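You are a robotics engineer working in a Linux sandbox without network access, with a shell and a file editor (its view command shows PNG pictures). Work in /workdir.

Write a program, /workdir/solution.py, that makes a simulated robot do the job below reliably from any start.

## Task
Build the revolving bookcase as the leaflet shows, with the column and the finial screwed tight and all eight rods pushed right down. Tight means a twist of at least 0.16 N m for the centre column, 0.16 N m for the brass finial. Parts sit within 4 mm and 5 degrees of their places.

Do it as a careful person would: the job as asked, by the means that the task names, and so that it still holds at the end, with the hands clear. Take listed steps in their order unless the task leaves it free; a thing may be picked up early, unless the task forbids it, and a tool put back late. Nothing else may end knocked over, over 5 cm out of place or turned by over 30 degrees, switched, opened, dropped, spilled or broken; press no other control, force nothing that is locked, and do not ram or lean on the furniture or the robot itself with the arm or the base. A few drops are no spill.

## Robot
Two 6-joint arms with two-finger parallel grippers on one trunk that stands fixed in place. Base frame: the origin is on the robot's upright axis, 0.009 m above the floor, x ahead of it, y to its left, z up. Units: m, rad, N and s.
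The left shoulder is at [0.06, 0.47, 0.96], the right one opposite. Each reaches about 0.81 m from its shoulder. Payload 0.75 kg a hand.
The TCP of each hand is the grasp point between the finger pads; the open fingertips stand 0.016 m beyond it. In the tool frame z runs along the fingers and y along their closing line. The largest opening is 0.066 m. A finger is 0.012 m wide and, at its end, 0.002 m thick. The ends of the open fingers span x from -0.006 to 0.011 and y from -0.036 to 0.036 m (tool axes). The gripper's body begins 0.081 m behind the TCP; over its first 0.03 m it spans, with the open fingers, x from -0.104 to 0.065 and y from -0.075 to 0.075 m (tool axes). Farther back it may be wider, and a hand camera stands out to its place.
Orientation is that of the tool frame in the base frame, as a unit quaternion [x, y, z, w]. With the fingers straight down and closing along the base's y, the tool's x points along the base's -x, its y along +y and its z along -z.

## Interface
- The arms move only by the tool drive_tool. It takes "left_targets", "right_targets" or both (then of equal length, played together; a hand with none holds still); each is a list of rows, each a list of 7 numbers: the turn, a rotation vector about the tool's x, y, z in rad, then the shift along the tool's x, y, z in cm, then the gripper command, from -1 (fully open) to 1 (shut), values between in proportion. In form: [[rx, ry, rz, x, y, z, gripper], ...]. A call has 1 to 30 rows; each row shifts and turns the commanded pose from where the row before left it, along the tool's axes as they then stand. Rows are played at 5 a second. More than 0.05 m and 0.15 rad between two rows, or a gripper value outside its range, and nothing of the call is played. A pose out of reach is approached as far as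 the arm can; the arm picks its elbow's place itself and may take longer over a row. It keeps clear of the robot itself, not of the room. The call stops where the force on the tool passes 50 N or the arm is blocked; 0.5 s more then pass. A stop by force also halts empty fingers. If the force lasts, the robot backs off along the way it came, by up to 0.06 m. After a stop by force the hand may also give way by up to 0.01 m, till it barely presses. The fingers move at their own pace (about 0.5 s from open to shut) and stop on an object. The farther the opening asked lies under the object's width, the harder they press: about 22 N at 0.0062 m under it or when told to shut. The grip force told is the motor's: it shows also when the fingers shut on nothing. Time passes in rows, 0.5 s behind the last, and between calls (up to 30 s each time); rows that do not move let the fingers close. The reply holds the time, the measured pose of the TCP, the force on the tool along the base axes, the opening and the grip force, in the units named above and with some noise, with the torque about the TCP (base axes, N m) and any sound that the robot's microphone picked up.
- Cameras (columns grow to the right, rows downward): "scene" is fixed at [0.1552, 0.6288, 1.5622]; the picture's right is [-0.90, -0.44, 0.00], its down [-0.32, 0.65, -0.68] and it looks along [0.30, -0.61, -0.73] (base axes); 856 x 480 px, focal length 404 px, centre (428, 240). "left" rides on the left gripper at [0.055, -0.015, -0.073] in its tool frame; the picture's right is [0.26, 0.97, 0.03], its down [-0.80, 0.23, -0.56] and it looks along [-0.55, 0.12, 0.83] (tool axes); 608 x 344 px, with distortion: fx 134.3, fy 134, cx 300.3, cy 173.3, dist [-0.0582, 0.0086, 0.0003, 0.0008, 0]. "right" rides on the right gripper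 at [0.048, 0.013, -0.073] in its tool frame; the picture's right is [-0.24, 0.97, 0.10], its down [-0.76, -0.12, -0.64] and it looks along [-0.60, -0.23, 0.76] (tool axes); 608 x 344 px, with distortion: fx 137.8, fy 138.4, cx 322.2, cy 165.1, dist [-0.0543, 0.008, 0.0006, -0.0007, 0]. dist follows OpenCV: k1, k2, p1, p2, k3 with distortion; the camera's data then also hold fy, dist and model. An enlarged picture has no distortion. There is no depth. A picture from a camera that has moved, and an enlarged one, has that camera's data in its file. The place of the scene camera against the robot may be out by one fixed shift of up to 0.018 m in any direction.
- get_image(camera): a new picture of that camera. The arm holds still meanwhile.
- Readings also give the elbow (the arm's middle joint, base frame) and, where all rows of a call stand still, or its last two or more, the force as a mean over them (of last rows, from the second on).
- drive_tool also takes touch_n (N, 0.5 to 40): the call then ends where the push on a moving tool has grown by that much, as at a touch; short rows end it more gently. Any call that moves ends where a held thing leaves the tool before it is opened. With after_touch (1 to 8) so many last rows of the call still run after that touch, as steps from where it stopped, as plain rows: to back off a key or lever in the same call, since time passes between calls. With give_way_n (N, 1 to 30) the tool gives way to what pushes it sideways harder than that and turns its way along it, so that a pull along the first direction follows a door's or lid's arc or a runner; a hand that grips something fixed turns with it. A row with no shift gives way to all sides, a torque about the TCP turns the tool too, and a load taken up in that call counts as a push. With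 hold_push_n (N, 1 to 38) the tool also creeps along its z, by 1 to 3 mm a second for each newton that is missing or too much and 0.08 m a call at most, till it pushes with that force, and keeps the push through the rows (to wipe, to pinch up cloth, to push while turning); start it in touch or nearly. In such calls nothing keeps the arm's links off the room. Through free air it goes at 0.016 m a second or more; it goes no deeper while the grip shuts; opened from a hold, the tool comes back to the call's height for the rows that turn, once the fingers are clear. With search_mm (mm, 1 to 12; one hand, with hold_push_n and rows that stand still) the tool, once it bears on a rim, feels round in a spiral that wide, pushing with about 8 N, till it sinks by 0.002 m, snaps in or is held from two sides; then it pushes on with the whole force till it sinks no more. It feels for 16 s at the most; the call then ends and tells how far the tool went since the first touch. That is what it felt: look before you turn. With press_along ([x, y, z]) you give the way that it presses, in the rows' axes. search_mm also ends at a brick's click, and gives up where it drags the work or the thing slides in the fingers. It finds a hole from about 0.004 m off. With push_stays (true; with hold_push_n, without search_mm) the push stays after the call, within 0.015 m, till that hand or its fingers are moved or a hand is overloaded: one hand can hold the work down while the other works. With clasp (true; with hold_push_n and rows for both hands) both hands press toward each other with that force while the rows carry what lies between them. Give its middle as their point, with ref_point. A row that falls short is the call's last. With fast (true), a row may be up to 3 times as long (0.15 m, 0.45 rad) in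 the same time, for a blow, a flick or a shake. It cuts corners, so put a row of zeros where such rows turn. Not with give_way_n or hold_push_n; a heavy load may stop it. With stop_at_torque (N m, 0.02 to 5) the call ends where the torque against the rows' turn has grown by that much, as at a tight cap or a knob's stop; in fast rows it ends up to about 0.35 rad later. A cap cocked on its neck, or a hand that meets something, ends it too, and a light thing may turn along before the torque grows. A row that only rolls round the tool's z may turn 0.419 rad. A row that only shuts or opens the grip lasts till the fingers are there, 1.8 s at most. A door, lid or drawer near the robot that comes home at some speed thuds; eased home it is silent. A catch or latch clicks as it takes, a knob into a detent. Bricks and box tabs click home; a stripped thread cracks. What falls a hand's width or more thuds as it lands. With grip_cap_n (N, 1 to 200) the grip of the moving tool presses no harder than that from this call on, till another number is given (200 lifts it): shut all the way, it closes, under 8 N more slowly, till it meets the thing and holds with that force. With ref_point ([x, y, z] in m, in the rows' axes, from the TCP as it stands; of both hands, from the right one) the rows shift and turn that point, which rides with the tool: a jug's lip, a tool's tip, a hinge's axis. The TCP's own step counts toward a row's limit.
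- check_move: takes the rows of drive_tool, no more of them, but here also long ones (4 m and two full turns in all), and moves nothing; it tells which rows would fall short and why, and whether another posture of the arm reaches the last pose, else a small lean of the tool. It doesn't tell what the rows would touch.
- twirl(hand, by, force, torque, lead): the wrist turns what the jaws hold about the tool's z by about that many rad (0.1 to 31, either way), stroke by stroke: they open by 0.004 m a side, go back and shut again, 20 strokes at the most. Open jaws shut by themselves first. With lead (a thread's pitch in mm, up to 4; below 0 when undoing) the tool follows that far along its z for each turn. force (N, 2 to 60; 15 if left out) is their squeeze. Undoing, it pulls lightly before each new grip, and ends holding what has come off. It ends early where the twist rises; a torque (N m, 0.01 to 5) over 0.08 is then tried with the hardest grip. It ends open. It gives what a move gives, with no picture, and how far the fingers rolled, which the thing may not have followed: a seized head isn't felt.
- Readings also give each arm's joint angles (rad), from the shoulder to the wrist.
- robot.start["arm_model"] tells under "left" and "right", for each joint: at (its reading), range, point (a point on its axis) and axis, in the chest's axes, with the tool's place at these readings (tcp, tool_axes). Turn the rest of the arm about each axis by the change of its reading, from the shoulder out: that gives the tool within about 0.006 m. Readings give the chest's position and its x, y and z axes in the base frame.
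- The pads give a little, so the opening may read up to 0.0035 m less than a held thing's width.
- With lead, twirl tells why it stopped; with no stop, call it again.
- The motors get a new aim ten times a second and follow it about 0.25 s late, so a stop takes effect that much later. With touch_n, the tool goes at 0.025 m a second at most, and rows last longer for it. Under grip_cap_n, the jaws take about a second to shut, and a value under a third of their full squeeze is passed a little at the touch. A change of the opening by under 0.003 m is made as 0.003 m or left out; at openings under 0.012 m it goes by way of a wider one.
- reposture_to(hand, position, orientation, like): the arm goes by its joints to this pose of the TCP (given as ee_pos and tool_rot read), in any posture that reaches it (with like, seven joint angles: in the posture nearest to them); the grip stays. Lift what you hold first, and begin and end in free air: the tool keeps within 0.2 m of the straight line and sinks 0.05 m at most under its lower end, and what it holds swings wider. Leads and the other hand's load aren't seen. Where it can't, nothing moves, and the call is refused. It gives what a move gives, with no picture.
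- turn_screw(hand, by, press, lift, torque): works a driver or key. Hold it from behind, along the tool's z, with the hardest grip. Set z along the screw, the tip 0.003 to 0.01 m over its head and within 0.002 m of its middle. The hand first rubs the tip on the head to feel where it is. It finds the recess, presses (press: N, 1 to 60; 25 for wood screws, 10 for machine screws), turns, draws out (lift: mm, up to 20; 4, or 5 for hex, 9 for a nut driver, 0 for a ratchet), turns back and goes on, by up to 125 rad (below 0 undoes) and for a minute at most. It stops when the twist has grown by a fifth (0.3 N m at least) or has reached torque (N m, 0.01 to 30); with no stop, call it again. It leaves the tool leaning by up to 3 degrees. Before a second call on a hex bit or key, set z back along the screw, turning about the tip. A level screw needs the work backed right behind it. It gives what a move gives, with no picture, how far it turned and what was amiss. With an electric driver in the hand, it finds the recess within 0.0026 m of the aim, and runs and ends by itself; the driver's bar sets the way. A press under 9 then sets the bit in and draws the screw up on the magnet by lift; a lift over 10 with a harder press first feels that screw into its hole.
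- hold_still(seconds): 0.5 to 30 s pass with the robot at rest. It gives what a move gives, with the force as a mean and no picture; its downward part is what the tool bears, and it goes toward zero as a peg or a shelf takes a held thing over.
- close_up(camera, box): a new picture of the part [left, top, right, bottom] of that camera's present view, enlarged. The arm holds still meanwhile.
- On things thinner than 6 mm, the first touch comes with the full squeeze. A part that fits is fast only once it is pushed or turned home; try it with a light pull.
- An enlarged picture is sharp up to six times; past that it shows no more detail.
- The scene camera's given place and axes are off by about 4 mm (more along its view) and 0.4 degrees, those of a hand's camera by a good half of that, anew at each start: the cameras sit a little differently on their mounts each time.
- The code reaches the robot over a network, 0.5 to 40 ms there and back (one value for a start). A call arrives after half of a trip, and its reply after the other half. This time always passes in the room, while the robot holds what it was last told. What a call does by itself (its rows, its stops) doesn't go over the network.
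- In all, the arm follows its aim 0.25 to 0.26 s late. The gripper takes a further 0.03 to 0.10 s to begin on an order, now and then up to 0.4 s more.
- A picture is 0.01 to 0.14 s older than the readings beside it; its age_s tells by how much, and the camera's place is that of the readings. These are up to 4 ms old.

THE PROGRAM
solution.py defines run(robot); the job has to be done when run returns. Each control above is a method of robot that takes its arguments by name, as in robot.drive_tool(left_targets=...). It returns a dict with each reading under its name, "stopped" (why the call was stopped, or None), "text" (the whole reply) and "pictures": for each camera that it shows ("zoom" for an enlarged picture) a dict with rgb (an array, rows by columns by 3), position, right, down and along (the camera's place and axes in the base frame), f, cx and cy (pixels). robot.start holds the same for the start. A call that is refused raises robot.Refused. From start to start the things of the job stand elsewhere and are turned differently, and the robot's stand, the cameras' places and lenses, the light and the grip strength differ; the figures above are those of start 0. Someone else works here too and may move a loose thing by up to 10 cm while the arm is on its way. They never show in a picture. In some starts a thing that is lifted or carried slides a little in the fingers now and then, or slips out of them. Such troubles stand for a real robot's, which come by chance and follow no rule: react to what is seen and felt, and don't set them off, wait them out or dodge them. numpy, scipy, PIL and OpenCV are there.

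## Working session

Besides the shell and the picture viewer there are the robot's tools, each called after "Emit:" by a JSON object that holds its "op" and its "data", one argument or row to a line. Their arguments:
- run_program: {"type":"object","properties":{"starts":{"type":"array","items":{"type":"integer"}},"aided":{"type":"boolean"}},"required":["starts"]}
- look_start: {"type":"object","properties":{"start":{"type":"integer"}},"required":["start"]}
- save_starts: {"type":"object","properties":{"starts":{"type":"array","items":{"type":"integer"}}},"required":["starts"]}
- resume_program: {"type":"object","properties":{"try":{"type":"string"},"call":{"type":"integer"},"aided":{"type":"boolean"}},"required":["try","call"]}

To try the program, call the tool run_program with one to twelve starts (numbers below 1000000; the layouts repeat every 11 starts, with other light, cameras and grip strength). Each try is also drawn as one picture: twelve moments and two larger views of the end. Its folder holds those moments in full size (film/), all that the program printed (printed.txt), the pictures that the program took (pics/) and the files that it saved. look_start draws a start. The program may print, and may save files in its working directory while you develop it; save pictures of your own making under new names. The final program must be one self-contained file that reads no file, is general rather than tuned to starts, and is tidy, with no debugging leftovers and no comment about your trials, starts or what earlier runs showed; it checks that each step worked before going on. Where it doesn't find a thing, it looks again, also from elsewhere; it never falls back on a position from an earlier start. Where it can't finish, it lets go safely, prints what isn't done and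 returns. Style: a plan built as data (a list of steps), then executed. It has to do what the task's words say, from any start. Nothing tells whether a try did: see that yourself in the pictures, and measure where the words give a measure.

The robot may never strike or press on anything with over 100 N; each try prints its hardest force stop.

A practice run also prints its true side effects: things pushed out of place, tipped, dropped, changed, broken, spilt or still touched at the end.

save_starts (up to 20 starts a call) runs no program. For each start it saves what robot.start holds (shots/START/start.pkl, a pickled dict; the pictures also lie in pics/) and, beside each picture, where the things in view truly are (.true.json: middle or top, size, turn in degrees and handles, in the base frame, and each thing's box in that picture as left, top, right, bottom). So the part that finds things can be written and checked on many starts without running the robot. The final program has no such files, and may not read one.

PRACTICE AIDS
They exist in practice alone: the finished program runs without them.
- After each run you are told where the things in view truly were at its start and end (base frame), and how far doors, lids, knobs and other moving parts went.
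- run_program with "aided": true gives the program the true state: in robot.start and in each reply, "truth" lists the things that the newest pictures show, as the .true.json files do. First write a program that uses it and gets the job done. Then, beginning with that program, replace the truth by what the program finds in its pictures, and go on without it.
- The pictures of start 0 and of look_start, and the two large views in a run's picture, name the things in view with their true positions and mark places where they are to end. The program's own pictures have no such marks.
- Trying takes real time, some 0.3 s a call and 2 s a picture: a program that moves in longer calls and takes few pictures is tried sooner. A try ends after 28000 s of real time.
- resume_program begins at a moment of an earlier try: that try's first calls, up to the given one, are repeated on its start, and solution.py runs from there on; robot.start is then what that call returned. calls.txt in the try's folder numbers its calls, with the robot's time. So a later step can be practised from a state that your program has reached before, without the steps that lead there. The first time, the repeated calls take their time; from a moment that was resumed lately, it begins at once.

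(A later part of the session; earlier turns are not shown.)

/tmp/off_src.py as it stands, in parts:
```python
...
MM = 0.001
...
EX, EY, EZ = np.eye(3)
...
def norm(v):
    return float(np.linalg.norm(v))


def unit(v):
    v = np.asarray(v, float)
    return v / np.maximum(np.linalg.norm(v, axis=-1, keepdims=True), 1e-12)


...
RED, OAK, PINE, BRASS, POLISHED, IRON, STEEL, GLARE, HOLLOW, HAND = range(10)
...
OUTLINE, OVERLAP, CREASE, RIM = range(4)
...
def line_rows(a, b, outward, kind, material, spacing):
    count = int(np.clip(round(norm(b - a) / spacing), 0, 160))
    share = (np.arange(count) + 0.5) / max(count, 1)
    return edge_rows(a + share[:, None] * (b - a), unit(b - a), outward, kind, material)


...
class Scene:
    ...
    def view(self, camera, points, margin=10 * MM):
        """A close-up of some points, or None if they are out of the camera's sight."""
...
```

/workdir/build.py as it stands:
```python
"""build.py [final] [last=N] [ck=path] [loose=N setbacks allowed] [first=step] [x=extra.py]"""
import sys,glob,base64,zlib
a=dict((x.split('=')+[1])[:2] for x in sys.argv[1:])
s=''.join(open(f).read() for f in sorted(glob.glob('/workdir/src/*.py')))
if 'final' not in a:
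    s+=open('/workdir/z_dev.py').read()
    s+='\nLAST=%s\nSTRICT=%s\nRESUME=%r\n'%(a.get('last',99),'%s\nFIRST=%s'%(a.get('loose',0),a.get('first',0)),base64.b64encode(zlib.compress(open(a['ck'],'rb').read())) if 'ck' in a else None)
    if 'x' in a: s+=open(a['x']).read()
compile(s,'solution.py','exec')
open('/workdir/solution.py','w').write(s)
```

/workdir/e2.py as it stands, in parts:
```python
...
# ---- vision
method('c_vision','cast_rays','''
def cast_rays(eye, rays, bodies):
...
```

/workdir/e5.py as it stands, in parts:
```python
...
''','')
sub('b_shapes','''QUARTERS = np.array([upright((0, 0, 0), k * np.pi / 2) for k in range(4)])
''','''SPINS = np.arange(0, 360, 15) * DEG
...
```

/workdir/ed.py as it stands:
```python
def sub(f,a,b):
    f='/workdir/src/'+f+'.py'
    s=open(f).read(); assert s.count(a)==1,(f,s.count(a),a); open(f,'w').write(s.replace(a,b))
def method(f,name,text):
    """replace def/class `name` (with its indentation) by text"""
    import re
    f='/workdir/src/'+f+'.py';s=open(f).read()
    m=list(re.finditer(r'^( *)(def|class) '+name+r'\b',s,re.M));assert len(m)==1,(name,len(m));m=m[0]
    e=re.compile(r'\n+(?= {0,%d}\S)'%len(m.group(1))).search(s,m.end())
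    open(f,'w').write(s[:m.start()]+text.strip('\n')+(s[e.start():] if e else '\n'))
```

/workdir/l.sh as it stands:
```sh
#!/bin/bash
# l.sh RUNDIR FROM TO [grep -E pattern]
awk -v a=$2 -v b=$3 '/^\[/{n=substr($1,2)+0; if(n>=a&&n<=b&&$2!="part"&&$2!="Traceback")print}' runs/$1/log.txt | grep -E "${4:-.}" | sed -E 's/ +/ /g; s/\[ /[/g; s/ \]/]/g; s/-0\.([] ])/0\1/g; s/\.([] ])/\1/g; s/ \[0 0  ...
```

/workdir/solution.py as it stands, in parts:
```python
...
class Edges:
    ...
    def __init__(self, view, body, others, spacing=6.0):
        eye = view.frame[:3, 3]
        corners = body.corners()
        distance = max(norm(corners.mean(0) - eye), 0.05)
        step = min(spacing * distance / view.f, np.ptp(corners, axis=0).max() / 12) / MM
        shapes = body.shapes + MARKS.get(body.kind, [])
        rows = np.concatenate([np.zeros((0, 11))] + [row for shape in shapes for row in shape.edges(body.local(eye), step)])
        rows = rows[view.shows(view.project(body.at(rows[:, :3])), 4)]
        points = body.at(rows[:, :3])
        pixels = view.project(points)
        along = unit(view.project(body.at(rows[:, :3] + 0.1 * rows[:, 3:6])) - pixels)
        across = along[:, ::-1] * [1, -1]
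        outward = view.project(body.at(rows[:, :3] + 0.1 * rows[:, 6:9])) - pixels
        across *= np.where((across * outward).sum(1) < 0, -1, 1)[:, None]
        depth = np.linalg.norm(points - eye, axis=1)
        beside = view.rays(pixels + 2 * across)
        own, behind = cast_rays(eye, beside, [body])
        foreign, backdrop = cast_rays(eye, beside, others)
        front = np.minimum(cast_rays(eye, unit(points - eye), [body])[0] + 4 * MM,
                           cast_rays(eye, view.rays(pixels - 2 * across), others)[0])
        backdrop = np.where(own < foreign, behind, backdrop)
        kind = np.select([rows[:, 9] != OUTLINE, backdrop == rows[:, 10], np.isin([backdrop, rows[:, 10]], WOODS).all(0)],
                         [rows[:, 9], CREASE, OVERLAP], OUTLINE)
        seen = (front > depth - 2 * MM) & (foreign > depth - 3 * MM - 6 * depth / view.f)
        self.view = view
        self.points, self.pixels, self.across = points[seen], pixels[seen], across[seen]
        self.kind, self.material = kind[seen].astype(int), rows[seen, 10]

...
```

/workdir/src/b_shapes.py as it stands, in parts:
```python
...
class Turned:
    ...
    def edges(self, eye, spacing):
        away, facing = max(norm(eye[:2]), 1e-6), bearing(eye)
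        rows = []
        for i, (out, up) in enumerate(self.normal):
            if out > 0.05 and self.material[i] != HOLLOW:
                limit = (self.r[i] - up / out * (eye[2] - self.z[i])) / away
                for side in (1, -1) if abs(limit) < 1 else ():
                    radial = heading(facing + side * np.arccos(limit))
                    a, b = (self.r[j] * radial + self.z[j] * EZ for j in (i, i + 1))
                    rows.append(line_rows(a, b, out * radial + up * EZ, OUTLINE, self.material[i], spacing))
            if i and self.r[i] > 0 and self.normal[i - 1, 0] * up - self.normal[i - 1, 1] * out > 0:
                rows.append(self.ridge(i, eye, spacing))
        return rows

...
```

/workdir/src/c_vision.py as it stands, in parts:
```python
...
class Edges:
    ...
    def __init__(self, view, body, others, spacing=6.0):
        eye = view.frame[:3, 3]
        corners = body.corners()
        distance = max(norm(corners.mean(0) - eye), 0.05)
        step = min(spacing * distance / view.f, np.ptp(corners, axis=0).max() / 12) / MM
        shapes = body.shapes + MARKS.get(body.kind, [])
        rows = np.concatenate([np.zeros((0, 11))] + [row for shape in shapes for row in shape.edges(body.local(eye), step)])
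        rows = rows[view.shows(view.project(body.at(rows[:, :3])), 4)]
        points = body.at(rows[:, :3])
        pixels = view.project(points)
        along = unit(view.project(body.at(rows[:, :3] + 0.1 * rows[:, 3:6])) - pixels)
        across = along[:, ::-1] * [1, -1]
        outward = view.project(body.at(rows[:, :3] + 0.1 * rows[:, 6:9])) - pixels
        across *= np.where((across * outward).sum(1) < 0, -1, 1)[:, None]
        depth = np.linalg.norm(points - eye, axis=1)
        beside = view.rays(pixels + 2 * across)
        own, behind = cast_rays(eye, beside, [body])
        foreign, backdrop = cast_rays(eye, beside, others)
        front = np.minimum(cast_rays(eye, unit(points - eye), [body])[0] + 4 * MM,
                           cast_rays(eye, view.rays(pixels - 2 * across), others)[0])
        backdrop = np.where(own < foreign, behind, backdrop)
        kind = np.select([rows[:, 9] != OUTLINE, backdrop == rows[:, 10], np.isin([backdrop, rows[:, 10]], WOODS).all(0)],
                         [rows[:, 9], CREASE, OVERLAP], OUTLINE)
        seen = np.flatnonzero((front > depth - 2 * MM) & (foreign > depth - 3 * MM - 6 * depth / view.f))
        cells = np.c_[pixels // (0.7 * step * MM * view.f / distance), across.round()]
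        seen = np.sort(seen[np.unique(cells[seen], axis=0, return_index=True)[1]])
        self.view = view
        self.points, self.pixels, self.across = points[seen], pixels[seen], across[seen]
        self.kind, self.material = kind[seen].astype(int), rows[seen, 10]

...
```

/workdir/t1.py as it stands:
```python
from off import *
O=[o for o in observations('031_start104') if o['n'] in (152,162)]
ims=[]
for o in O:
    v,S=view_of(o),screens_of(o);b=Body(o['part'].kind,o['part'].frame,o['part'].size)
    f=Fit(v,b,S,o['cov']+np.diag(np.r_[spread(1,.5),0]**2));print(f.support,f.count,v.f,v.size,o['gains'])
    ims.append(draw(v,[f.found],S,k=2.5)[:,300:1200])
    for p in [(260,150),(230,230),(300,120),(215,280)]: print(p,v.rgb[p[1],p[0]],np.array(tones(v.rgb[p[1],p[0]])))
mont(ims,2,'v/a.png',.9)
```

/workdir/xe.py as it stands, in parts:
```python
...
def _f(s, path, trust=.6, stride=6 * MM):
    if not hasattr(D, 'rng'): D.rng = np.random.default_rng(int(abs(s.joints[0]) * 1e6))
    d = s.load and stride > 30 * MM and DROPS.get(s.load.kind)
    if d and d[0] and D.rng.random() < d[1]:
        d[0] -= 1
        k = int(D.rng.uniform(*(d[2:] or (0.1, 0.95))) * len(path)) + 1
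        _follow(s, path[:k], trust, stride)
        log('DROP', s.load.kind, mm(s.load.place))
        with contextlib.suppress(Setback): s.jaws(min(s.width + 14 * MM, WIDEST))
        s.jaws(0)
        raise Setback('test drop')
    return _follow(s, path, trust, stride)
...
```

View /workdir/v/a.png

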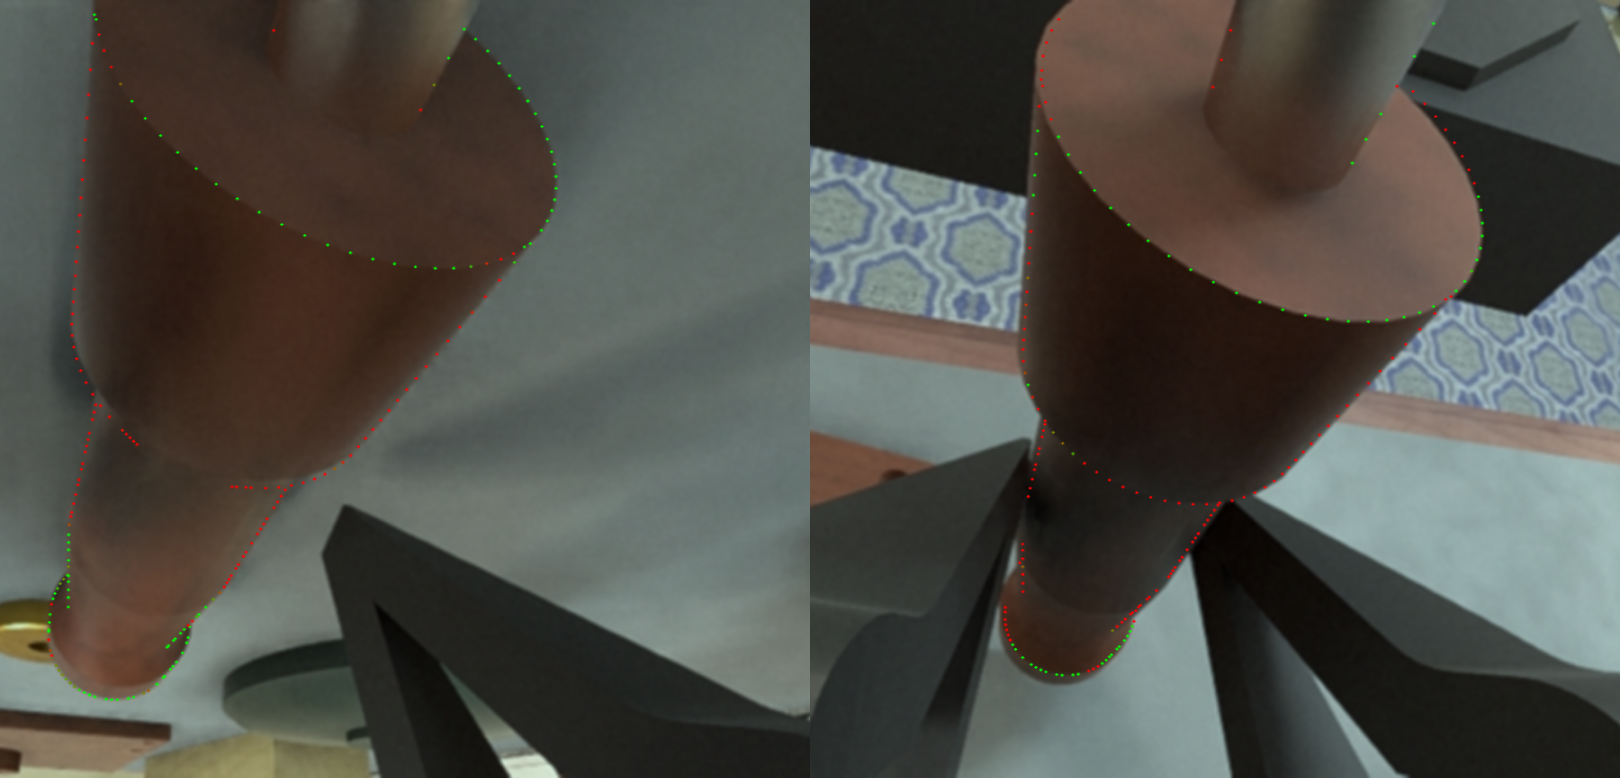

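```bash
cd /workdir && R="031_start104 031_start109 029_start102 029_start103 029_start107 029_start110"; python3 - <<'E'
from ed import *
sub('c_vision','''        seen = np.flatnonzero((front > depth - 2 * MM) & (foreign > depth - 3 * MM - 6 * depth / view.f))
        cells = np.c_[pixels // (0.7 * step * MM * view.f / distance), across.round()]
        seen = np.sort(seen[np.unique(cells[seen], axis=0, return_index=True)[1]])
''','''        seen = (front > depth - 2 * MM) & (foreign > depth - 3 * MM - 6 * depth / view.f)
''')
E
timeout 280 python3 ev.py column,shelf,top $R; python3 - <<'E'
from ed import *
sub('b_shapes','''                    rows.append(line_rows(a, b, out * radial + up * EZ, OUTLINE, self.material[i], spacing))
''','''                    grazing = norm(np.cross(unit(eye - a), unit(b - a))) ** 2 * spacing < 0.08 * self.r[i] * (self.material[i] == RED)
                    rows.append(line_rows(a, b, out * radial + up * EZ, OUTLINE, GLARE if grazing else self.material[i], spacing))
''')
E
timeout 280 python3 ev.py column,shelf,top $R;timeout 100 python3 t1.py | grep 608
```

```text
column     hand  n45   [0.12 0.54 0.79 0.93] ok 0.89 | false [0.08 0.36 0.72]
column     scene n43   [0.   0.   0.88 0.95] ok 0.77 | false [0.06 0.16 0.23]
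shelf      hand  n41   [0.48 0.6  0.78 0.9 ] ok 0.90 | false [0.26 0.43 0.51]
shelf      scene n42   [0.56 0.64 0.8  0.88] ok 1.00 | false [0.22 0.38 0.51]
top        hand  n45   [0.74 0.77 0.85 0.99] ok 1.00 | false [0.33 0.67 0.83]
top        scene n53   [0.72 0.81 0.9  0.96] ok 1.00 | false [0.28 0.39 0.6 ]
[('031_start104', 163, 0.0), ('031_start104', 165, 0.0), ('031_start104', 170, 0.0), ('031_start104', 172, 0.0), ('031_start104', 182, 0.0), ('031_start104', 184, 0.0)]
column     hand  n45   [0.24 0.72 0.84 0.93] ok 0.93 | false [0.12 0.43 0.72]
column     scene n43   [0.26 0.36 0.85 0.95] ok 0.77 | false [0.06 0.21 0.41]
shelf      hand  n41   [0.48 0.6  0.78 0.9 ] ok 0.90 | false [0.26 0.43 0.51]
shelf      scene n42   [0.56 0.65 0.8  0.88] ok 1.00 | false [0.22 0.38 0.51]
top        hand  n45   [0.74 0.77 0.85 0.99] ok 1.00 | false [0.32 0.67 0.83]
top        scene n53   [0.72 0.81 0.9  0.96] ok 1.00 | false [0.28 0.39 0.6 ]
[('031_start104', 183, 0.24), ('031_start104', 191, 0.26), ('031_start104', 189, 0.26), ('031_start104', 195, 0.3), ('031_start104', 163, 0.3), ('031_start104', 182, 0.33)]
0.7685208586123996 227 254.8 [608 346] [0.89 1.   0.99]
0.7159697176942164 206 236.9 [608 346] [0.89 1.   0.99]
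```

```bash
cd /workdir && sed -i 's/int(abs(s.joints\[0\]) \* 1e6))/int(abs(s.joints[0]) * 1e6) + 1)/' xe.py && python3 build.py last=7 loose=6 x=xe.py
```

```text
(no output)
```

Emit:
{"op": "run_program", "data": {
  "starts": [104,109,105]
}}

```text
start 104: the program ran to its end; ended at 1301 s after 745 calls; force stops 0; side effects: none; picture: runs/032_start104/film.png
truly, at the start (base frame, m): bookcase foot middle [0.541, -0.154, 0.789], turned -99.0 degrees; bearing ring middle [0.383, -0.139, 0.751], turned -19.0 degrees; grooved shelf middle [0.367, 0.204, 0.766], turned -79.0 degrees; partition middle [0.597, 0.195, 0.83], turned -109.0 degrees; partition middle [0.641, 0.18, 0.83], turned -109.0 degrees; partition middle [0.553, 0.068, 0.83], turned -109.0 degrees; partition middle [0.597, 0.053, 0.83], turned -109.0 degrees; top board middle [0.391, -0.406, 0.76], turned -84.0 degrees; gallery rod middle [0.558, -0.291, 0.843], turned -96.0 degrees; gallery rod middle [0.602, -0.296, 0.843], turned -96.0 degrees; gallery rod middle [0.556, -0.338, 0.843], turned -96.0 degrees; gallery rod middle [0.597, -0.345, 0.843], turned -96.0 degrees; gallery rod middle [0.551, -0.389, 0.843], turned -96.0 degrees; gallery rod middle [0.592, -0.392, 0.843], turned -96.0 degrees; gallery rod middle [0.546, -0.434, 0.843], turned -96.0 degrees; gallery rod middle [0.588, -0.438, 0.843], turned -96.0 degrees
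truly, at the end (base frame, m): bookcase foot middle [0.346, 0.029, 0.789], turned -101.0 degrees; bearing ring middle [0.346, 0.029, 0.776], turned -6.0 degrees; grooved shelf middle [0.345, 0.029, 0.8], turned -113.0 degrees; partition middle [0.597, 0.195, 0.83], turned -109.0 degrees; partition middle [0.641, 0.18, 0.83], turned -109.0 degrees; partition middle [0.553, 0.068, 0.83], turned -109.0 degrees; partition middle [0.597, 0.053, 0.83], turned -109.0 degrees; top board middle [0.392, -0.406, 0.76], turned -84.0 degrees; gallery rod middle [0.562, -0.293, 0.843], turned -95.0 degrees; gallery rod middle [0.602, -0.297, 0.843], turned -96.0 degrees; gallery rod middle [0.556, -0.338, 0.843], turned -96.0 degrees; gallery rod middle [0.597, -0.345, 0.843], turned -96.0 degrees; gallery rod middle [0.566, -0.152, 0.751], turned -97.0 degrees; gallery rod middle [0.592, -0.392, 0.843], turned -96.0 degrees; gallery rod middle [0.554, -0.064, 0.751], turned -142.0 degrees; gallery rod middle [0.588, -0.438, 0.843], turned -96.0 degrees
make room: test drop
make room: the finial is not where it was
make room: test drop
The bookcase is built.
rod test: test drop
rod test: the rod is out of reach
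rod test: the rod is out of reach
rod test: the rod is out of reach
rod test: the rod is out of reach
rod test: the rod is out of reach
rod test: test drop
rod test: the rod is out of reach
rod test: the rod is out of reach
rod test: the rod is out of reach
rod test: the rod is out of reach
rod test: the rod is out of reach
top test: test drop
column test: test drop

start 109: the program ran to its end; ended at 2097 s after 934 calls; force stops 0; side effects: rv top was dropped, not set down; rv column was dropped, not set down; rv rod6 was dropped, not set down; rv ring was dropped, not set down; picture: runs/032_start109/film.png
truly, at the start (base frame, m): bookcase foot middle [0.534, -0.046, 0.774], turned 46.0 degrees; bearing ring middle [0.254, 0.04, 0.735], turned 62.0 degrees; grooved shelf middle [0.373, 0.274, 0.75], turned -76.0 degrees; partition middle [0.563, 0.374, 0.816], turned -93.0 degrees; partition middle [0.61, 0.372, 0.816], turned -93.0 degrees; partition middle [0.556, 0.236, 0.816], turned -93.0 degrees; partition middle [0.604, 0.233, 0.816], turned -93.0 degrees; top board middle [0.366, -0.375, 0.744], turned -101.0 degrees; gallery rod middle [0.539, -0.246, 0.83], turned -85.0 degrees; gallery rod middle [0.585, -0.243, 0.83], turned -85.0 degrees; gallery rod middle [0.543, -0.296, 0.83], turned -85.0 degrees; gallery rod middle [0.589, -0.292, 0.83], turned -85.0 degrees; gallery rod middle [0.547, -0.345, 0.83], turned -85.0 degrees; gallery rod middle [0.593, -0.342, 0.83], turned -85.0 degrees; gallery rod middle [0.552, -0.395, 0.83], turned -85.0 degrees; gallery rod middle [0.597, -0.391, 0.83], turned -85.0 degrees
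truly, at the end (base frame, m): bookcase foot middle [0.316, -0.01, 0.774], turned 48.0 degrees; bearing ring middle [0.317, -0.01, 0.761], turned 90.0 degrees; grooved shelf middle [0.371, 0.077, 0.794], turned -115.0 degrees; partition middle [0.563, 0.374, 0.816], turned -93.0 degrees; partition middle [0.61, 0.372, 0.816], turned -93.0 degrees; partition middle [0.556, 0.236, 0.816], turned -93.0 degrees; partition middle [0.604, 0.233, 0.816], turned -93.0 degrees; top board middle [0.323, -0.282, 0.744], turned 11.0 degrees; gallery rod middle [0.539, -0.247, 0.83], turned -85.0 degrees; gallery rod middle [0.585, -0.243, 0.83], turned -85.0 degrees; gallery rod middle [0.543, -0.296, 0.83], turned -85.0 degrees; gallery rod middle [0.589, -0.292, 0.83], turned -85.0 degrees; gallery rod middle [0.548, -0.345, 0.83], turned -85.0 degrees; gallery rod middle [0.593, -0.342, 0.83], turned -85.0 degrees; gallery rod middle [0.519, -0.101, 0.735], turned 166.0 degrees; gallery rod middle [0.597, -0.391, 0.83], turned -85.0 degrees
make room: test drop
make room: the finial is out of reach
make room: stopped in row 8 (left hand): the held thing left the tool; the commanded pose is now the measured one
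make room: stopped in row 15 (left hand): the held thing left the tool; the commanded pose is now the measured one
ring on the spindle: test drop
shelf on the spindle: test drop
The bookcase is built.
rod test: test drop
rod test: test drop
rod test: the rod is nowhere to be seen
rod test: the rod is out of reach
rod test: the rod is out of reach
top test: test drop
top test: stopped in row 13 (right hand): the arm was blocked; the commanded pose is now the measured one
top test: stopped in row 7 (right hand): the arm was blocked; the commanded pose is now the measured one
top test: stopped in row 9 (right hand): the arm was blocked; the commanded pose is now the measured one
top test: stopped in row 10 (right hand): the arm was blocked; the commanded pose is now the measured one
top test: the top is not as it was in the fingers
column test: stopped in row 16 (right hand): the held thing left the tool; the commanded pose is now the measured one
column test: test drop
column test: the column is out of reach
column test: the column is out of reach
column test: the column is out of reach
column test: the column is out of reach

start 105: the program ran to its end; ended at 2168 s after 958 calls; force stops 0; side effects: rv rod6 on the floor; rv rod4 was dropped, not set down; rv top was dropped, not set down; rv column was dropped, not set down; rv shelf was dropped, not set down; rv rod6 was dropped, not set down; picture: runs/032_start105/film.png
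truly, at the start (base frame, m): bookcase foot middle [0.507, 0.05, 0.781], turned -171.0 degrees; bearing ring middle [0.337, 0.05, 0.743], turned -158.0 degrees; grooved shelf middle [0.323, 0.388, 0.758], turned -88.0 degrees; partition middle [0.51, 0.408, 0.822], turned -87.0 degrees; partition middle [0.556, 0.411, 0.822], turned -87.0 degrees; partition middle [0.518, 0.273, 0.822], turned -87.0 degrees; partition middle [0.564, 0.276, 0.822], turned -87.0 degrees; top board middle [0.34, -0.238, 0.752], turned 93.0 degrees; gallery rod middle [0.493, -0.136, 0.835], turned -91.0 degrees; gallery rod middle [0.538, -0.137, 0.835], turned -91.0 degrees; gallery rod middle [0.492, -0.184, 0.835], turned -91.0 degrees; gallery rod middle [0.537, -0.185, 0.835], turned -91.0 degrees; gallery rod middle [0.491, -0.232, 0.835], turned -91.0 degrees; gallery rod middle [0.536, -0.233, 0.835], turned -91.0 degrees; gallery rod middle [0.49, -0.28, 0.835], turned -91.0 degrees; gallery rod middle [0.535, -0.281, 0.835], turned -91.0 degrees
truly, at the end (base frame, m): bookcase foot middle [0.342, 0.035, 0.781], turned -169.0 degrees; bearing ring middle [0.342, 0.036, 0.768], turned -137.0 degrees; grooved shelf middle [0.342, 0.036, 0.793], turned -117.0 degrees; partition middle [0.51, 0.408, 0.822], turned -87.0 degrees; partition middle [0.556, 0.411, 0.822], turned -87.0 degrees; partition middle [0.518, 0.273, 0.822], turned -87.0 degrees; partition middle [0.564, 0.276, 0.822], turned -87.0 degrees; top board middle [0.34, -0.237, 0.752], turned 93.0 degrees; gallery rod middle [0.505, -0.141, 0.835], turned -96.0 degrees; gallery rod middle [0.548, -0.144, 0.835], turned -94.0 degrees; gallery rod middle [0.502, -0.189, 0.835], turned -94.0 degrees; gallery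 rod middle [0.543, -0.193, 0.835], turned -94.0 degrees; gallery rod middle [0.455, -0.18, 0.743], turned -175.0 degrees; gallery rod middle [0.539, -0.241, 0.835], turned -94.0 degrees; gallery rod middle [0.329, 0.346, 0.004], turned 160.0 degrees; gallery rod middle [0.537, -0.289, 0.835], turned -94.0 degrees
make room: test drop
make room: test drop
ring on the spindle: test drop
shelf on the spindle: stopped in row 8 (left hand): the held thing left the tool; the commanded pose is now the measured one
shelf on the spindle: test drop
The bookcase is built.
rod test: test drop
rod test: the rod is nowhere to be seen
rod test: test drop
rod test: the rod is out of reach
rod test: the rod is out of reach
rod test: the rod is out of reach
rod test: the rod is out of reach
rod test: the rod is out of reach
top test: test drop
column test: test drop
```

```bash
cd /workdir; for s in 104 109 105; do echo == $s; ./l.sh 032_start$s 120 2000 'SETB|BUG|DROP|RESULT|relay|stow|take|gauged|search [a-z]+ \(' | cut -c1-140 | awk '!seen[substr($0,index($0," "))]++' ; done
```

```text
== 104
[135] DROP shelf [386.4 233 782.6]
[137] SETBACK test drop _f <- travel <- set_down <- make_room <- act
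[144] search shelf ('.91', array([385.7, 234 , 745.5]), 79, 0, .963)
[145] gauged shelf [400.5 241.4 2] tilt .1
[145] take column [388.4 -89.2 761.6] left 2.2 dir [0 -87 -50] [0 8.4 72.7]
[174] relay finial
[174] take finial [287.7 -201.1 744] right 1.29 dir [-9 -15 -98] [1.6 2.8 19.4]
[200] take finial [293.2 -75.2 744.2] left 2.49 dir [15 -9 -98] [-1.1 .6 19.7]
[207] SETBACK the finial is not where it was confirm <- seize <- take <- fetch <- make_room <- act
[217] search finial ('.95', array([285.5, -148.2, 747.3]), 0, 1, .977)
[220] gauged finial [297 -154.9 .6] tilt .7
[220] take finial [286.3 -149.3 744.7] left 2.88 dir [13 -48 -87] [-1.5 5.4 18.5]
[238] DROP finial [434.1 79.2 790.7]
[247] search finial ('.90', array([403.9, 73.5, 766.5]), -77, 124, .971)
[253] gauged finial [419.6 75.1 21.5] tilt 123.3
[253] take finial [404.5 72.4 764.9] right 2.84 dir [-3 -97 -26] [.3 11.4 8.6]
[279] take finial [406.4 30.5 758.3] left 1.86 dir [-2 -77 -64] [.2 6.5 18]
[306] take finial [394.2 36.2 744.3] left 1.8 dir [0 0 -100] [-1 -.3 19.7]
[331] take ring [375.5 -133.2 744.3] right 1.41 dir [0 0 -100] [2.1 2.1 18.8]
[356] take foot [534.1 -147.4 744.1] right .06 dir [12 12 -98] [.7 .7 52.5]
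[389] take ring [351.2 -159.4 744.1] right .92 dir [12 12 -98] [.5 .5 19.1]
[443] take shelf [385.4 233.1 744.4] left .0 dir [0 0 -100] [-1.5 -2.6 37.1]
[500] take rod [539.6 -428.7 749.6] right .26 dir [25 -43 -87] [-2 3.4 186.4]
[518] DROP rod [402.6 -121.1 965.7]
[520] SETBACK test drop _f <- travel <- rod_test <- act
[537] search rod ('.83', array([590.9, -118.2, 768.8]), -141, 88, .952)
[539] gauged rod [624.2 -132.6 3.5] tilt 89.0
[539] stow rod
[539] relay rod
[539] SETBACK the rod is out of reach fetch <- fetch_for <- stow <- rod_test <- act
[564] RESULT rod the rod is out of reach
[564] take rod [544.4 -381 749.7] right .22 dir [13 -48 -87] [-1 3.8 186.4]
[581] DROP rod [510.1 -276.7 964.5]
[595] search rod ('.70', array([469.8, -138.6, 743.4]), 85, 87, .96)
[597] gauged rod [488 -142.8 2.3] tilt 88.9
[622] take top [385.6 -400.9 743.9] right .33 dir [9 15 -98] [.3 .6 29.7]
[638] DROP top [365.8 -321.8 941.3]
[640] SETBACK test drop _f <- travel <- carry_test <- act
[654] search top ('.97', array([362.1, -315.5, 754.8]), 5, 0, .958)
[655] gauged top [378.7 -333.2 .8] tilt .2
[655] take top [365.3 -321.4 744.7] right .09 dir [0 0 -100] [2.9 .8 29.4]
[682] RESULT top True
[682] take column [370.6 399.4 744] left .0 dir [0 0 -100] [.5 .9 123]
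[696] DROP column [393.4 161.8 847.9]
[714] search column ('.82', array([390.3, 172 , 770.2]), -173, 84, .956)
[716] gauged column [408.9 175 16.9] tilt 88.5
[716] take column [394.5 168.8 760.2] left 1.22 dir [-2 -77 -64] [.2 8.1 74.2]
[745] RESULT column True
== 109
[120] take column [323.1 81.2 747.7] left 3.7 dir [0 -100 0] [0 8 76.3]
[148] take finial [300.7 -150.1 729.4] left 3.18 dir [13 -48 -87] [-1.5 5.4 18.7]
[166] DROP finial [268.4 453.9 815.7]
[168] SETBACK test drop _f <- travel <- set_down <- make_room <- act
[179] search finial ('.95', array([271.5, 425.3, 753.2]), 6, 124, .996)
[181] gauged finial [273.8 429.2 19.5] tilt 123.6
[181] relay finial
[181] take finial [271.7 425.8 748.9] left 3.5 dir [-8 -100 0] [.8 11 11.9]
[204] take finial [375.9 514.1 744.2] left 3.13 dir [-8 -100 0] [.8 11 11.9]
[228] SETBACK the finial is out of reach fetch <- make_room <- act
[232] take finial [377.1 537.7 744.5] left 2.55 dir [-7 -96 -26] [.8 9.8 14.7]
[243] SETBACK stopped in row 8 (left hand): the held thing left the tool; the commanded pose is now the measured one send <- follow <- _f <-
[256] search finial ('.92', array([373 , 536.6, 746]), 98, 92, .996)
[258] gauged finial [376.6 540.8 15.4] tilt 91.7
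[258] take finial [373.5 536.3 745.4] left 2.51 dir [0 -97 -26] [0 9.8 14.7]
[268] SETBACK stopped in row 15 (left hand): the held thing left the tool; the commanded pose is now the measured one send <- follow <- _f <
[280] search finial ('.97', array([381.9, 560.1, 751.6]), 119, 124, .995)
[282] gauged finial [385.5 564.8 20.6] tilt 124.2
[282] take finial [382.3 560.1 750.5] left 3.05 dir [2 -100 0] [-.2 11 11.9]
[303] take finial [374.5 582.2 744.5] left 1.82 dir [1 -77 -64] [-.1 6.5 18.3]
[326] take ring [248.7 39 730.4] right 1.56 dir [0 0 -100] [2.1 2.1 18.9]
[352] take foot [528.4 -46.1 730.6] right .2 dir [17 30 -94] [-.1 -.1 53.9]
[379] take ring [269.9 -78.9 730.4] right .92 dir [12 12 -98] [.5 .5 19.3]
[396] DROP ring [345.6 34 877.3]
[398] SETBACK test drop _f <- travel <- bring <- seat <- stack <- act
[407] take shelf [366.2 273 730.4] left .0 dir [0 0 -100] [2.1 -2.1 37.8]
[423] DROP shelf [351.1 39.8 862.6]
[425] SETBACK test drop _f <- travel <- bring <- seat <- stack <- stack_board <- act
[434] take rod [548.2 -392.2 735.9] right .2 dir [9 -33 -94] [-.4 1.6 191.7]
[450] DROP rod [337.2 -62.2 954.1]
[452] SETBACK test drop _f <- travel <- rod_test <- act
[469] search rod ('.69', array([335.6, -87 , 785.9]), -143, 91, .988)
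[476] gauged rod [338.2 -87.7 56.6] tilt 90.1
[476] stow rod
[476] take rod [335.3 -87 786] right 3.06 dir [0 -97 -26] [0 12.9 177.8]
[533] RESULT rod True
[533] take rod [548.2 -392.6 736] right .21 dir [-24 -24 -94] [1.2 1.2 191.7]
[548] DROP rod [475.9 -208.8 955]
[581] search rod ('.90', array([463.3, -158.8, 799.1]), 151, 116, .976)
[636] search rod ('.90', array([463 , -158.7, 799.3]), 151, 116, .976)
[658] SETBACK in recover the rod is nowhere to be seen seek <- trace <- recover <- _rec
[671] search rod ('.80', array([484 , -229.2, 875.9]), 40, 141, .992)
[699] search rod ('.78', array([582.8, -381.4, 784.6]), 54, 99, .992)
[721] search rod ('.91', array([492.7, -190.5, 733.7]), 165, 92, .979)
[733] gauged rod [497.7 -193.2 1.9] tilt 90.0
[733] relay rod
[733] SETBACK the rod is out of reach fetch <- fetch_for <- stow <- rod_test <- act
[749] RESULT rod the rod is out of reach
[749] take top [362 -375.4 729.8] right .38 dir [-30 -17 -94] [1.4 .8 30.1]
[767] DROP top [356 13.2 956.7]
[769] SETBACK test drop _f <- travel <- carry_test <- act
[782] search top ('.75', array([341.3, 41.7, 787.5]), -14, 2, .982)
[784] gauged top [348.4 38.7 45.4] tilt 2.2
[784] take top [345.4 38.4 775.1] right .63 dir [-15 9 -98] [4.5 -2.6 29.1]
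[797] SETBACK stopped in row 13 (right hand): the arm was blocked; the commanded pose is now the measured one send <- follow <- _f <- glide 
[804] SETBACK stopped in row 7 (right hand): the arm was blocked; the commanded pose is now the measured one send <- follow <- _f <- travel 
[811] SETBACK stopped in row 9 (right hand): the arm was blocked; the commanded pose is now the measured one send <- follow <- _f <- travel 
[818] SETBACK stopped in row 10 (right hand): the arm was blocked; the commanded pose is now the measured one send <- follow <- _f <- travel
[832] SETBACK the top is not as it was in the fingers sight <- set_down <- carry_test <- act
[845] RESULT top the top is not as it was in the fingers
[851] SETBACK stopped in row 16 (right hand): the held thing left the tool; the commanded pose is now the measured one send <- follow <- _f 
[876] search column ('.77', array([470.2, 455.2, 735.8]), 0, 1, 1.001)
[881] gauged column [474.9 459.6 4.1] tilt .7
[881] take column [470.9 455.7 734.1] left .0 dir [0 0 -100] [1 0 126]
[896] DROP column [426.5 149.6 825.8]
[912] search column ('.83', array([463 , 216.5, 738.9]), 157, 87, .988)
[914] gauged column [464.1 218 15.7] tilt 89.1
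[914] relay column
[914] SETBACK the column is out of reach fetch <- carry_test <- act
[934] RESULT column the column is out of reach
== 105
[133] DROP column [438.2 431.4 813.7]
[135] SETBACK test drop _f <- travel <- set_down <- make_room <- act
[149] search column ('.88', array([440 , 689.3, 754]), -88, 89, .961)
[152] gauged column [457.3 716.7 16.2] tilt 89.7
[152] take column [440.2 689.8 753.9] left 1.93 dir [0 -77 -64] [0 4.2 78.7]
[182] take finial [258.3 63.6 738.3] left 1.71 dir [-9 15 -98] [1.6 -2.8 19.4]
[199] DROP finial [434.1 200.3 772.2]
[209] search finial ('.92', array([428.9, 194.8, 740.2]), 0, 1, .971)
[211] gauged finial [445.9 204.5 -.1] tilt .7
[211] take finial [429.2 196.8 738.1] left 1.3 dir [-17 4 -98] [3.1 -.8 19.4]
[238] take ring [334.2 49.1 737.9] left 1.56 dir [0 0 -100] [1.5 -2.6 18.8]
[263] take foot [504.3 48.5 738] left .28 dir [0 -34 -94] [0 .2 52.5]
[287] take ring [331.4 158.3 738] left .89 dir [0 0 -100] [1.5 -2.6 18.8]
[303] DROP ring [330.7 158.5 834.3]
[305] SETBACK test drop _f <- travel <- bring <- seat <- stack <- act
[318] search ring ('.90', array([330.5, 161.5, 735.3]), 0, 1, .96)
[320] gauged ring [343.1 166.2 -1] tilt .8
[320] take ring [330.4 160 736.9] left 1.02 dir [0 0 -100] [1.5 -2.6 18.8]
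[399] take shelf [320.9 386.5 737.4] left .07 dir [-15 9 -98] [4.5 -2.6 36.4]
[410] SETBACK stopped in row 8 (left hand): the held thing left the tool; the commanded pose is now the measured one send <- follow <- _f <-
[424] search shelf ('.86', array([320.3, 378.3, 744.2]), -89, 0, .959)
[425] gauged shelf [333.1 400.4 1.1] tilt .1
[425] take shelf [320.9 385.8 738.3] left .07 dir [-9 -15 -98] [2.6 4.5 36.4]
[442] DROP shelf [338.6 355.3 922.5]
[444] SETBACK test drop _f <- travel <- bring <- seat <- stack <- stack_board <- act
[457] search shelf ('.88', array([337.4, 347.3, 744.6]), -92, 0, .959)
[458] gauged shelf [351.1 368.1 1.3] tilt .1
[458] take shelf [338.3 354.7 738.4] left .03 dir [-9 -15 -98] [2.6 4.5 36.4]
[512] take rod [488.1 -279.6 742.9] right .19 dir [17 -30 -94] [-.8 1.4 186.7]
[528] DROP rod [276.9 -32.8 957.2]
[530] SETBACK test drop _f <- travel <- rod_test <- act
[562] search rod ('.90', array([481 , 243.4, 894.8]), 164, 139, .976)
[588] search rod ('.74', array([545.3, -185.8, 777.3]), -165, 35, .96)
[636] search rod ('.71', array([434.3, 164.3, 786.7]), -18, 42, .964)
[656] SETBACK in recover the rod is nowhere to be seen seek <- trace <- recover <- _rec
[684] search rod ('.90', array([459.8, 214.6, 741.6]), -14, 42, .965)
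[729] search rod ('.75', array([446.9, -227.5, 880]), 130, 149, .964)
[758] search rod ('.85', array([483.1, 250.5, 887.6]), 164, 132, .97)
[775] RESULT rod the rod is nowhere to be seen
[775] take rod [489.6 -231.3 742.8] right .18 dir [17 -30 -94] [-.8 1.4 186.8]
[789] DROP rod [398.6 -117.2 960.6]
[807] search rod ('.93', array([395.5, -116.6, 759.3]), 26, 77, .964)
[810] gauged rod [412.2 -115.6 13.9] tilt 77.3
[810] stow rod
[810] relay rod
[810] SETBACK the rod is out of reach fetch <- fetch_for <- stow <- rod_test <- act
[835] RESULT rod the rod is out of reach
[835] take top [337.6 -238.5 737.2] right .22 dir [17 0 -98] [.7 0 29.7]
[851] DROP top [356.1 -98.7 971.8]
[853] SETBACK test drop _f <- travel <- carry_test <- act
[865] search top ('.76', array([352.8, -102.2, 777.7]), -51, 18, .968)
[867] gauged top [365.4 -108.9 46.3] tilt 17.9
[867] take top [352.2 -105 782.1] right .1 dir [0 0 -100] [-1.5 2.6 29.4]
[895] RESULT top True
[895] take column [452.6 701.3 737.5] left .0 dir [0 0 -100] [-.9 .5 122.9]
[912] DROP column [349.6 219.2 839.8]
[927] search column ('.88', array([349.5, 243.2, 759]), 178, 91, .968)
[929] gauged column [362.6 255.5 19] tilt 90.8
[929] take column [349.6 246.3 755.9] left 1.39 dir [0 -77 -64] [0 4.2 78.8]
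[958] RESULT column True
```

```bash
cd /workdir && for f in runs/02[5-9]_start*/log.txt runs/03*_start*/log.txt; do r=$(basename $(dirname $f)); for n in $(grep 'SETBACK.*left the tool' $f | sed -E 's/^\[([0-9]+)\].*/\1/'); do echo "== $r $n"; ./l.sh $r $((n-25)) $n 'take' | tail -1 | cut -c1-90;  grep "^\[$n\] SETB" $f | sed -E 's/.*stopped in (row [0-9]+).*one send <- follow/\1/' | cut -c1-100; done; done
```

```text
== 026_start11 960
row 8 <- travel <- bring <- insert_rod <- act
== 029_start101 900
[883] take top [390.3 -454 732.9] right .36 dir [0 34 -94] [0 -1.6 30.7]
row 20 <- travel <- bring <- stack <- stack_board <- act
== 029_start102 291
[277] take shelf [350.6 253.6 736.5] left .0 dir [0 0 -100] [2.6 -1.5 38.3]
row 5 <- travel <- bring <- stack <- stack_board <- act
== 029_start102 587
[587] SETBACK stopped in row 15 (left hand): the held thing left the tool; the commanded pose is now
== 029_start106 778
[762] take top [302.4 -294.2 734.4] right .47 dir [24 24 -94] [-1.2 -1.2 32.1]
row 7 <- travel <- bring <- stack <- stack_board <- act
== 029_start106 1264
[1264] SETBACK stopped in row 11 (right hand): the held thing left the tool; the commanded
row 11 <- glide <- settle <- take <- fetch <- fetch_for <- thread_rod <- insert_rod <- act
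== 029_start107 509
[495] take partition [522.2 368.2 743.3] left .65 dir [-17 0 -98] [-.7 0 147.5]
row 27 <- travel <- bring <- slot_partition <- act
== 032_start105 410
[410] SETBACK stopped in row 8 (left hand): the held thing left the tool; the commanded po
row 8 <- _f <- glide <- settle <- take <- fetch <- fetch_for <- stack <- stack_board <- act
== 032_start109 243
[243] SETBACK stopped in row 8 (left hand): the held thing left the tool; the commanded po
row 8 <- _f <- glide <- settle <- take <- relay <- fetch <- make_room <- act
== 032_start109 268
[268] SETBACK stopped in row 15 (left hand): the held thing left the tool; the commanded p
row 15 <- _f <- glide <- settle <- take <- relay <- fetch <- make_room <- act
== 032_start109 851
row 16 <- _f <- glide <- settle <- set_down <- put_back <- fetch <- carry_test <- act
```

```bash
cd /workdir && cat top.py; timeout 100 python3 top.py 032_start104:539 032_start104:597 032_start109:733 032_start105:810 032_start109:914 
```

```text
"""top.py RUN:N ... : plan view of the belief at checkpoints"""
from off import *
def plan_view(job,extra=()):
    im=np.full((480,1100,3),255,np.uint8);px=lambda p:np.rint(np.c_[550-700*np.atleast_2d(p)[:,1],560-700*np.atleast_2d(p)[:,0]]).astype(np.int32)
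    upgrade(job)
    if 1:
        for p in px(FINE_GRID[::3,::3][job.scene.mapped[::3,::3]]): cv2.circle(im,tuple(map(int,p)),1,(0,200,0),-1)
    for p in job.scene.parts:
        cv2.polylines(im,[cv2.convexHull(px(p.corners()))],True,(0,0,160),1)
    if job.site is not None: cv2.circle(im,tuple(map(int,px(job.site)[0])),int(700*.156*job.belief.size),(255,0,0),1)
    for a in job.scene.arms: cv2.circle(im,tuple(map(int,px(a.shoulder)[0])),int(700*.53),(160,160,160),1)
    cv2.line(im,(0,int(560-700*.175)),(1100,int(560-700*.175)),(0,0,0),1)
    for p in px(np.reshape(extra,(-1,3))): cv2.circle(im,tuple(map(int,p)),4,(255,0,255),1)
    return im
if __name__=='__main__':
    ims=[]
    for a in sys.argv[1:]:
        r,n=a.split(':');job=load(r,int(n));ims.append(plan_view(job,upgrade(job) or job.scene.free_stops(job.scene.the('column'))[:,:3,3]))
    cv2.imwrite('v/a.png',cv2.resize(np.vstack(ims),None,fx=.8,fy=.8,interpolation=cv2.INTER_AREA))
```

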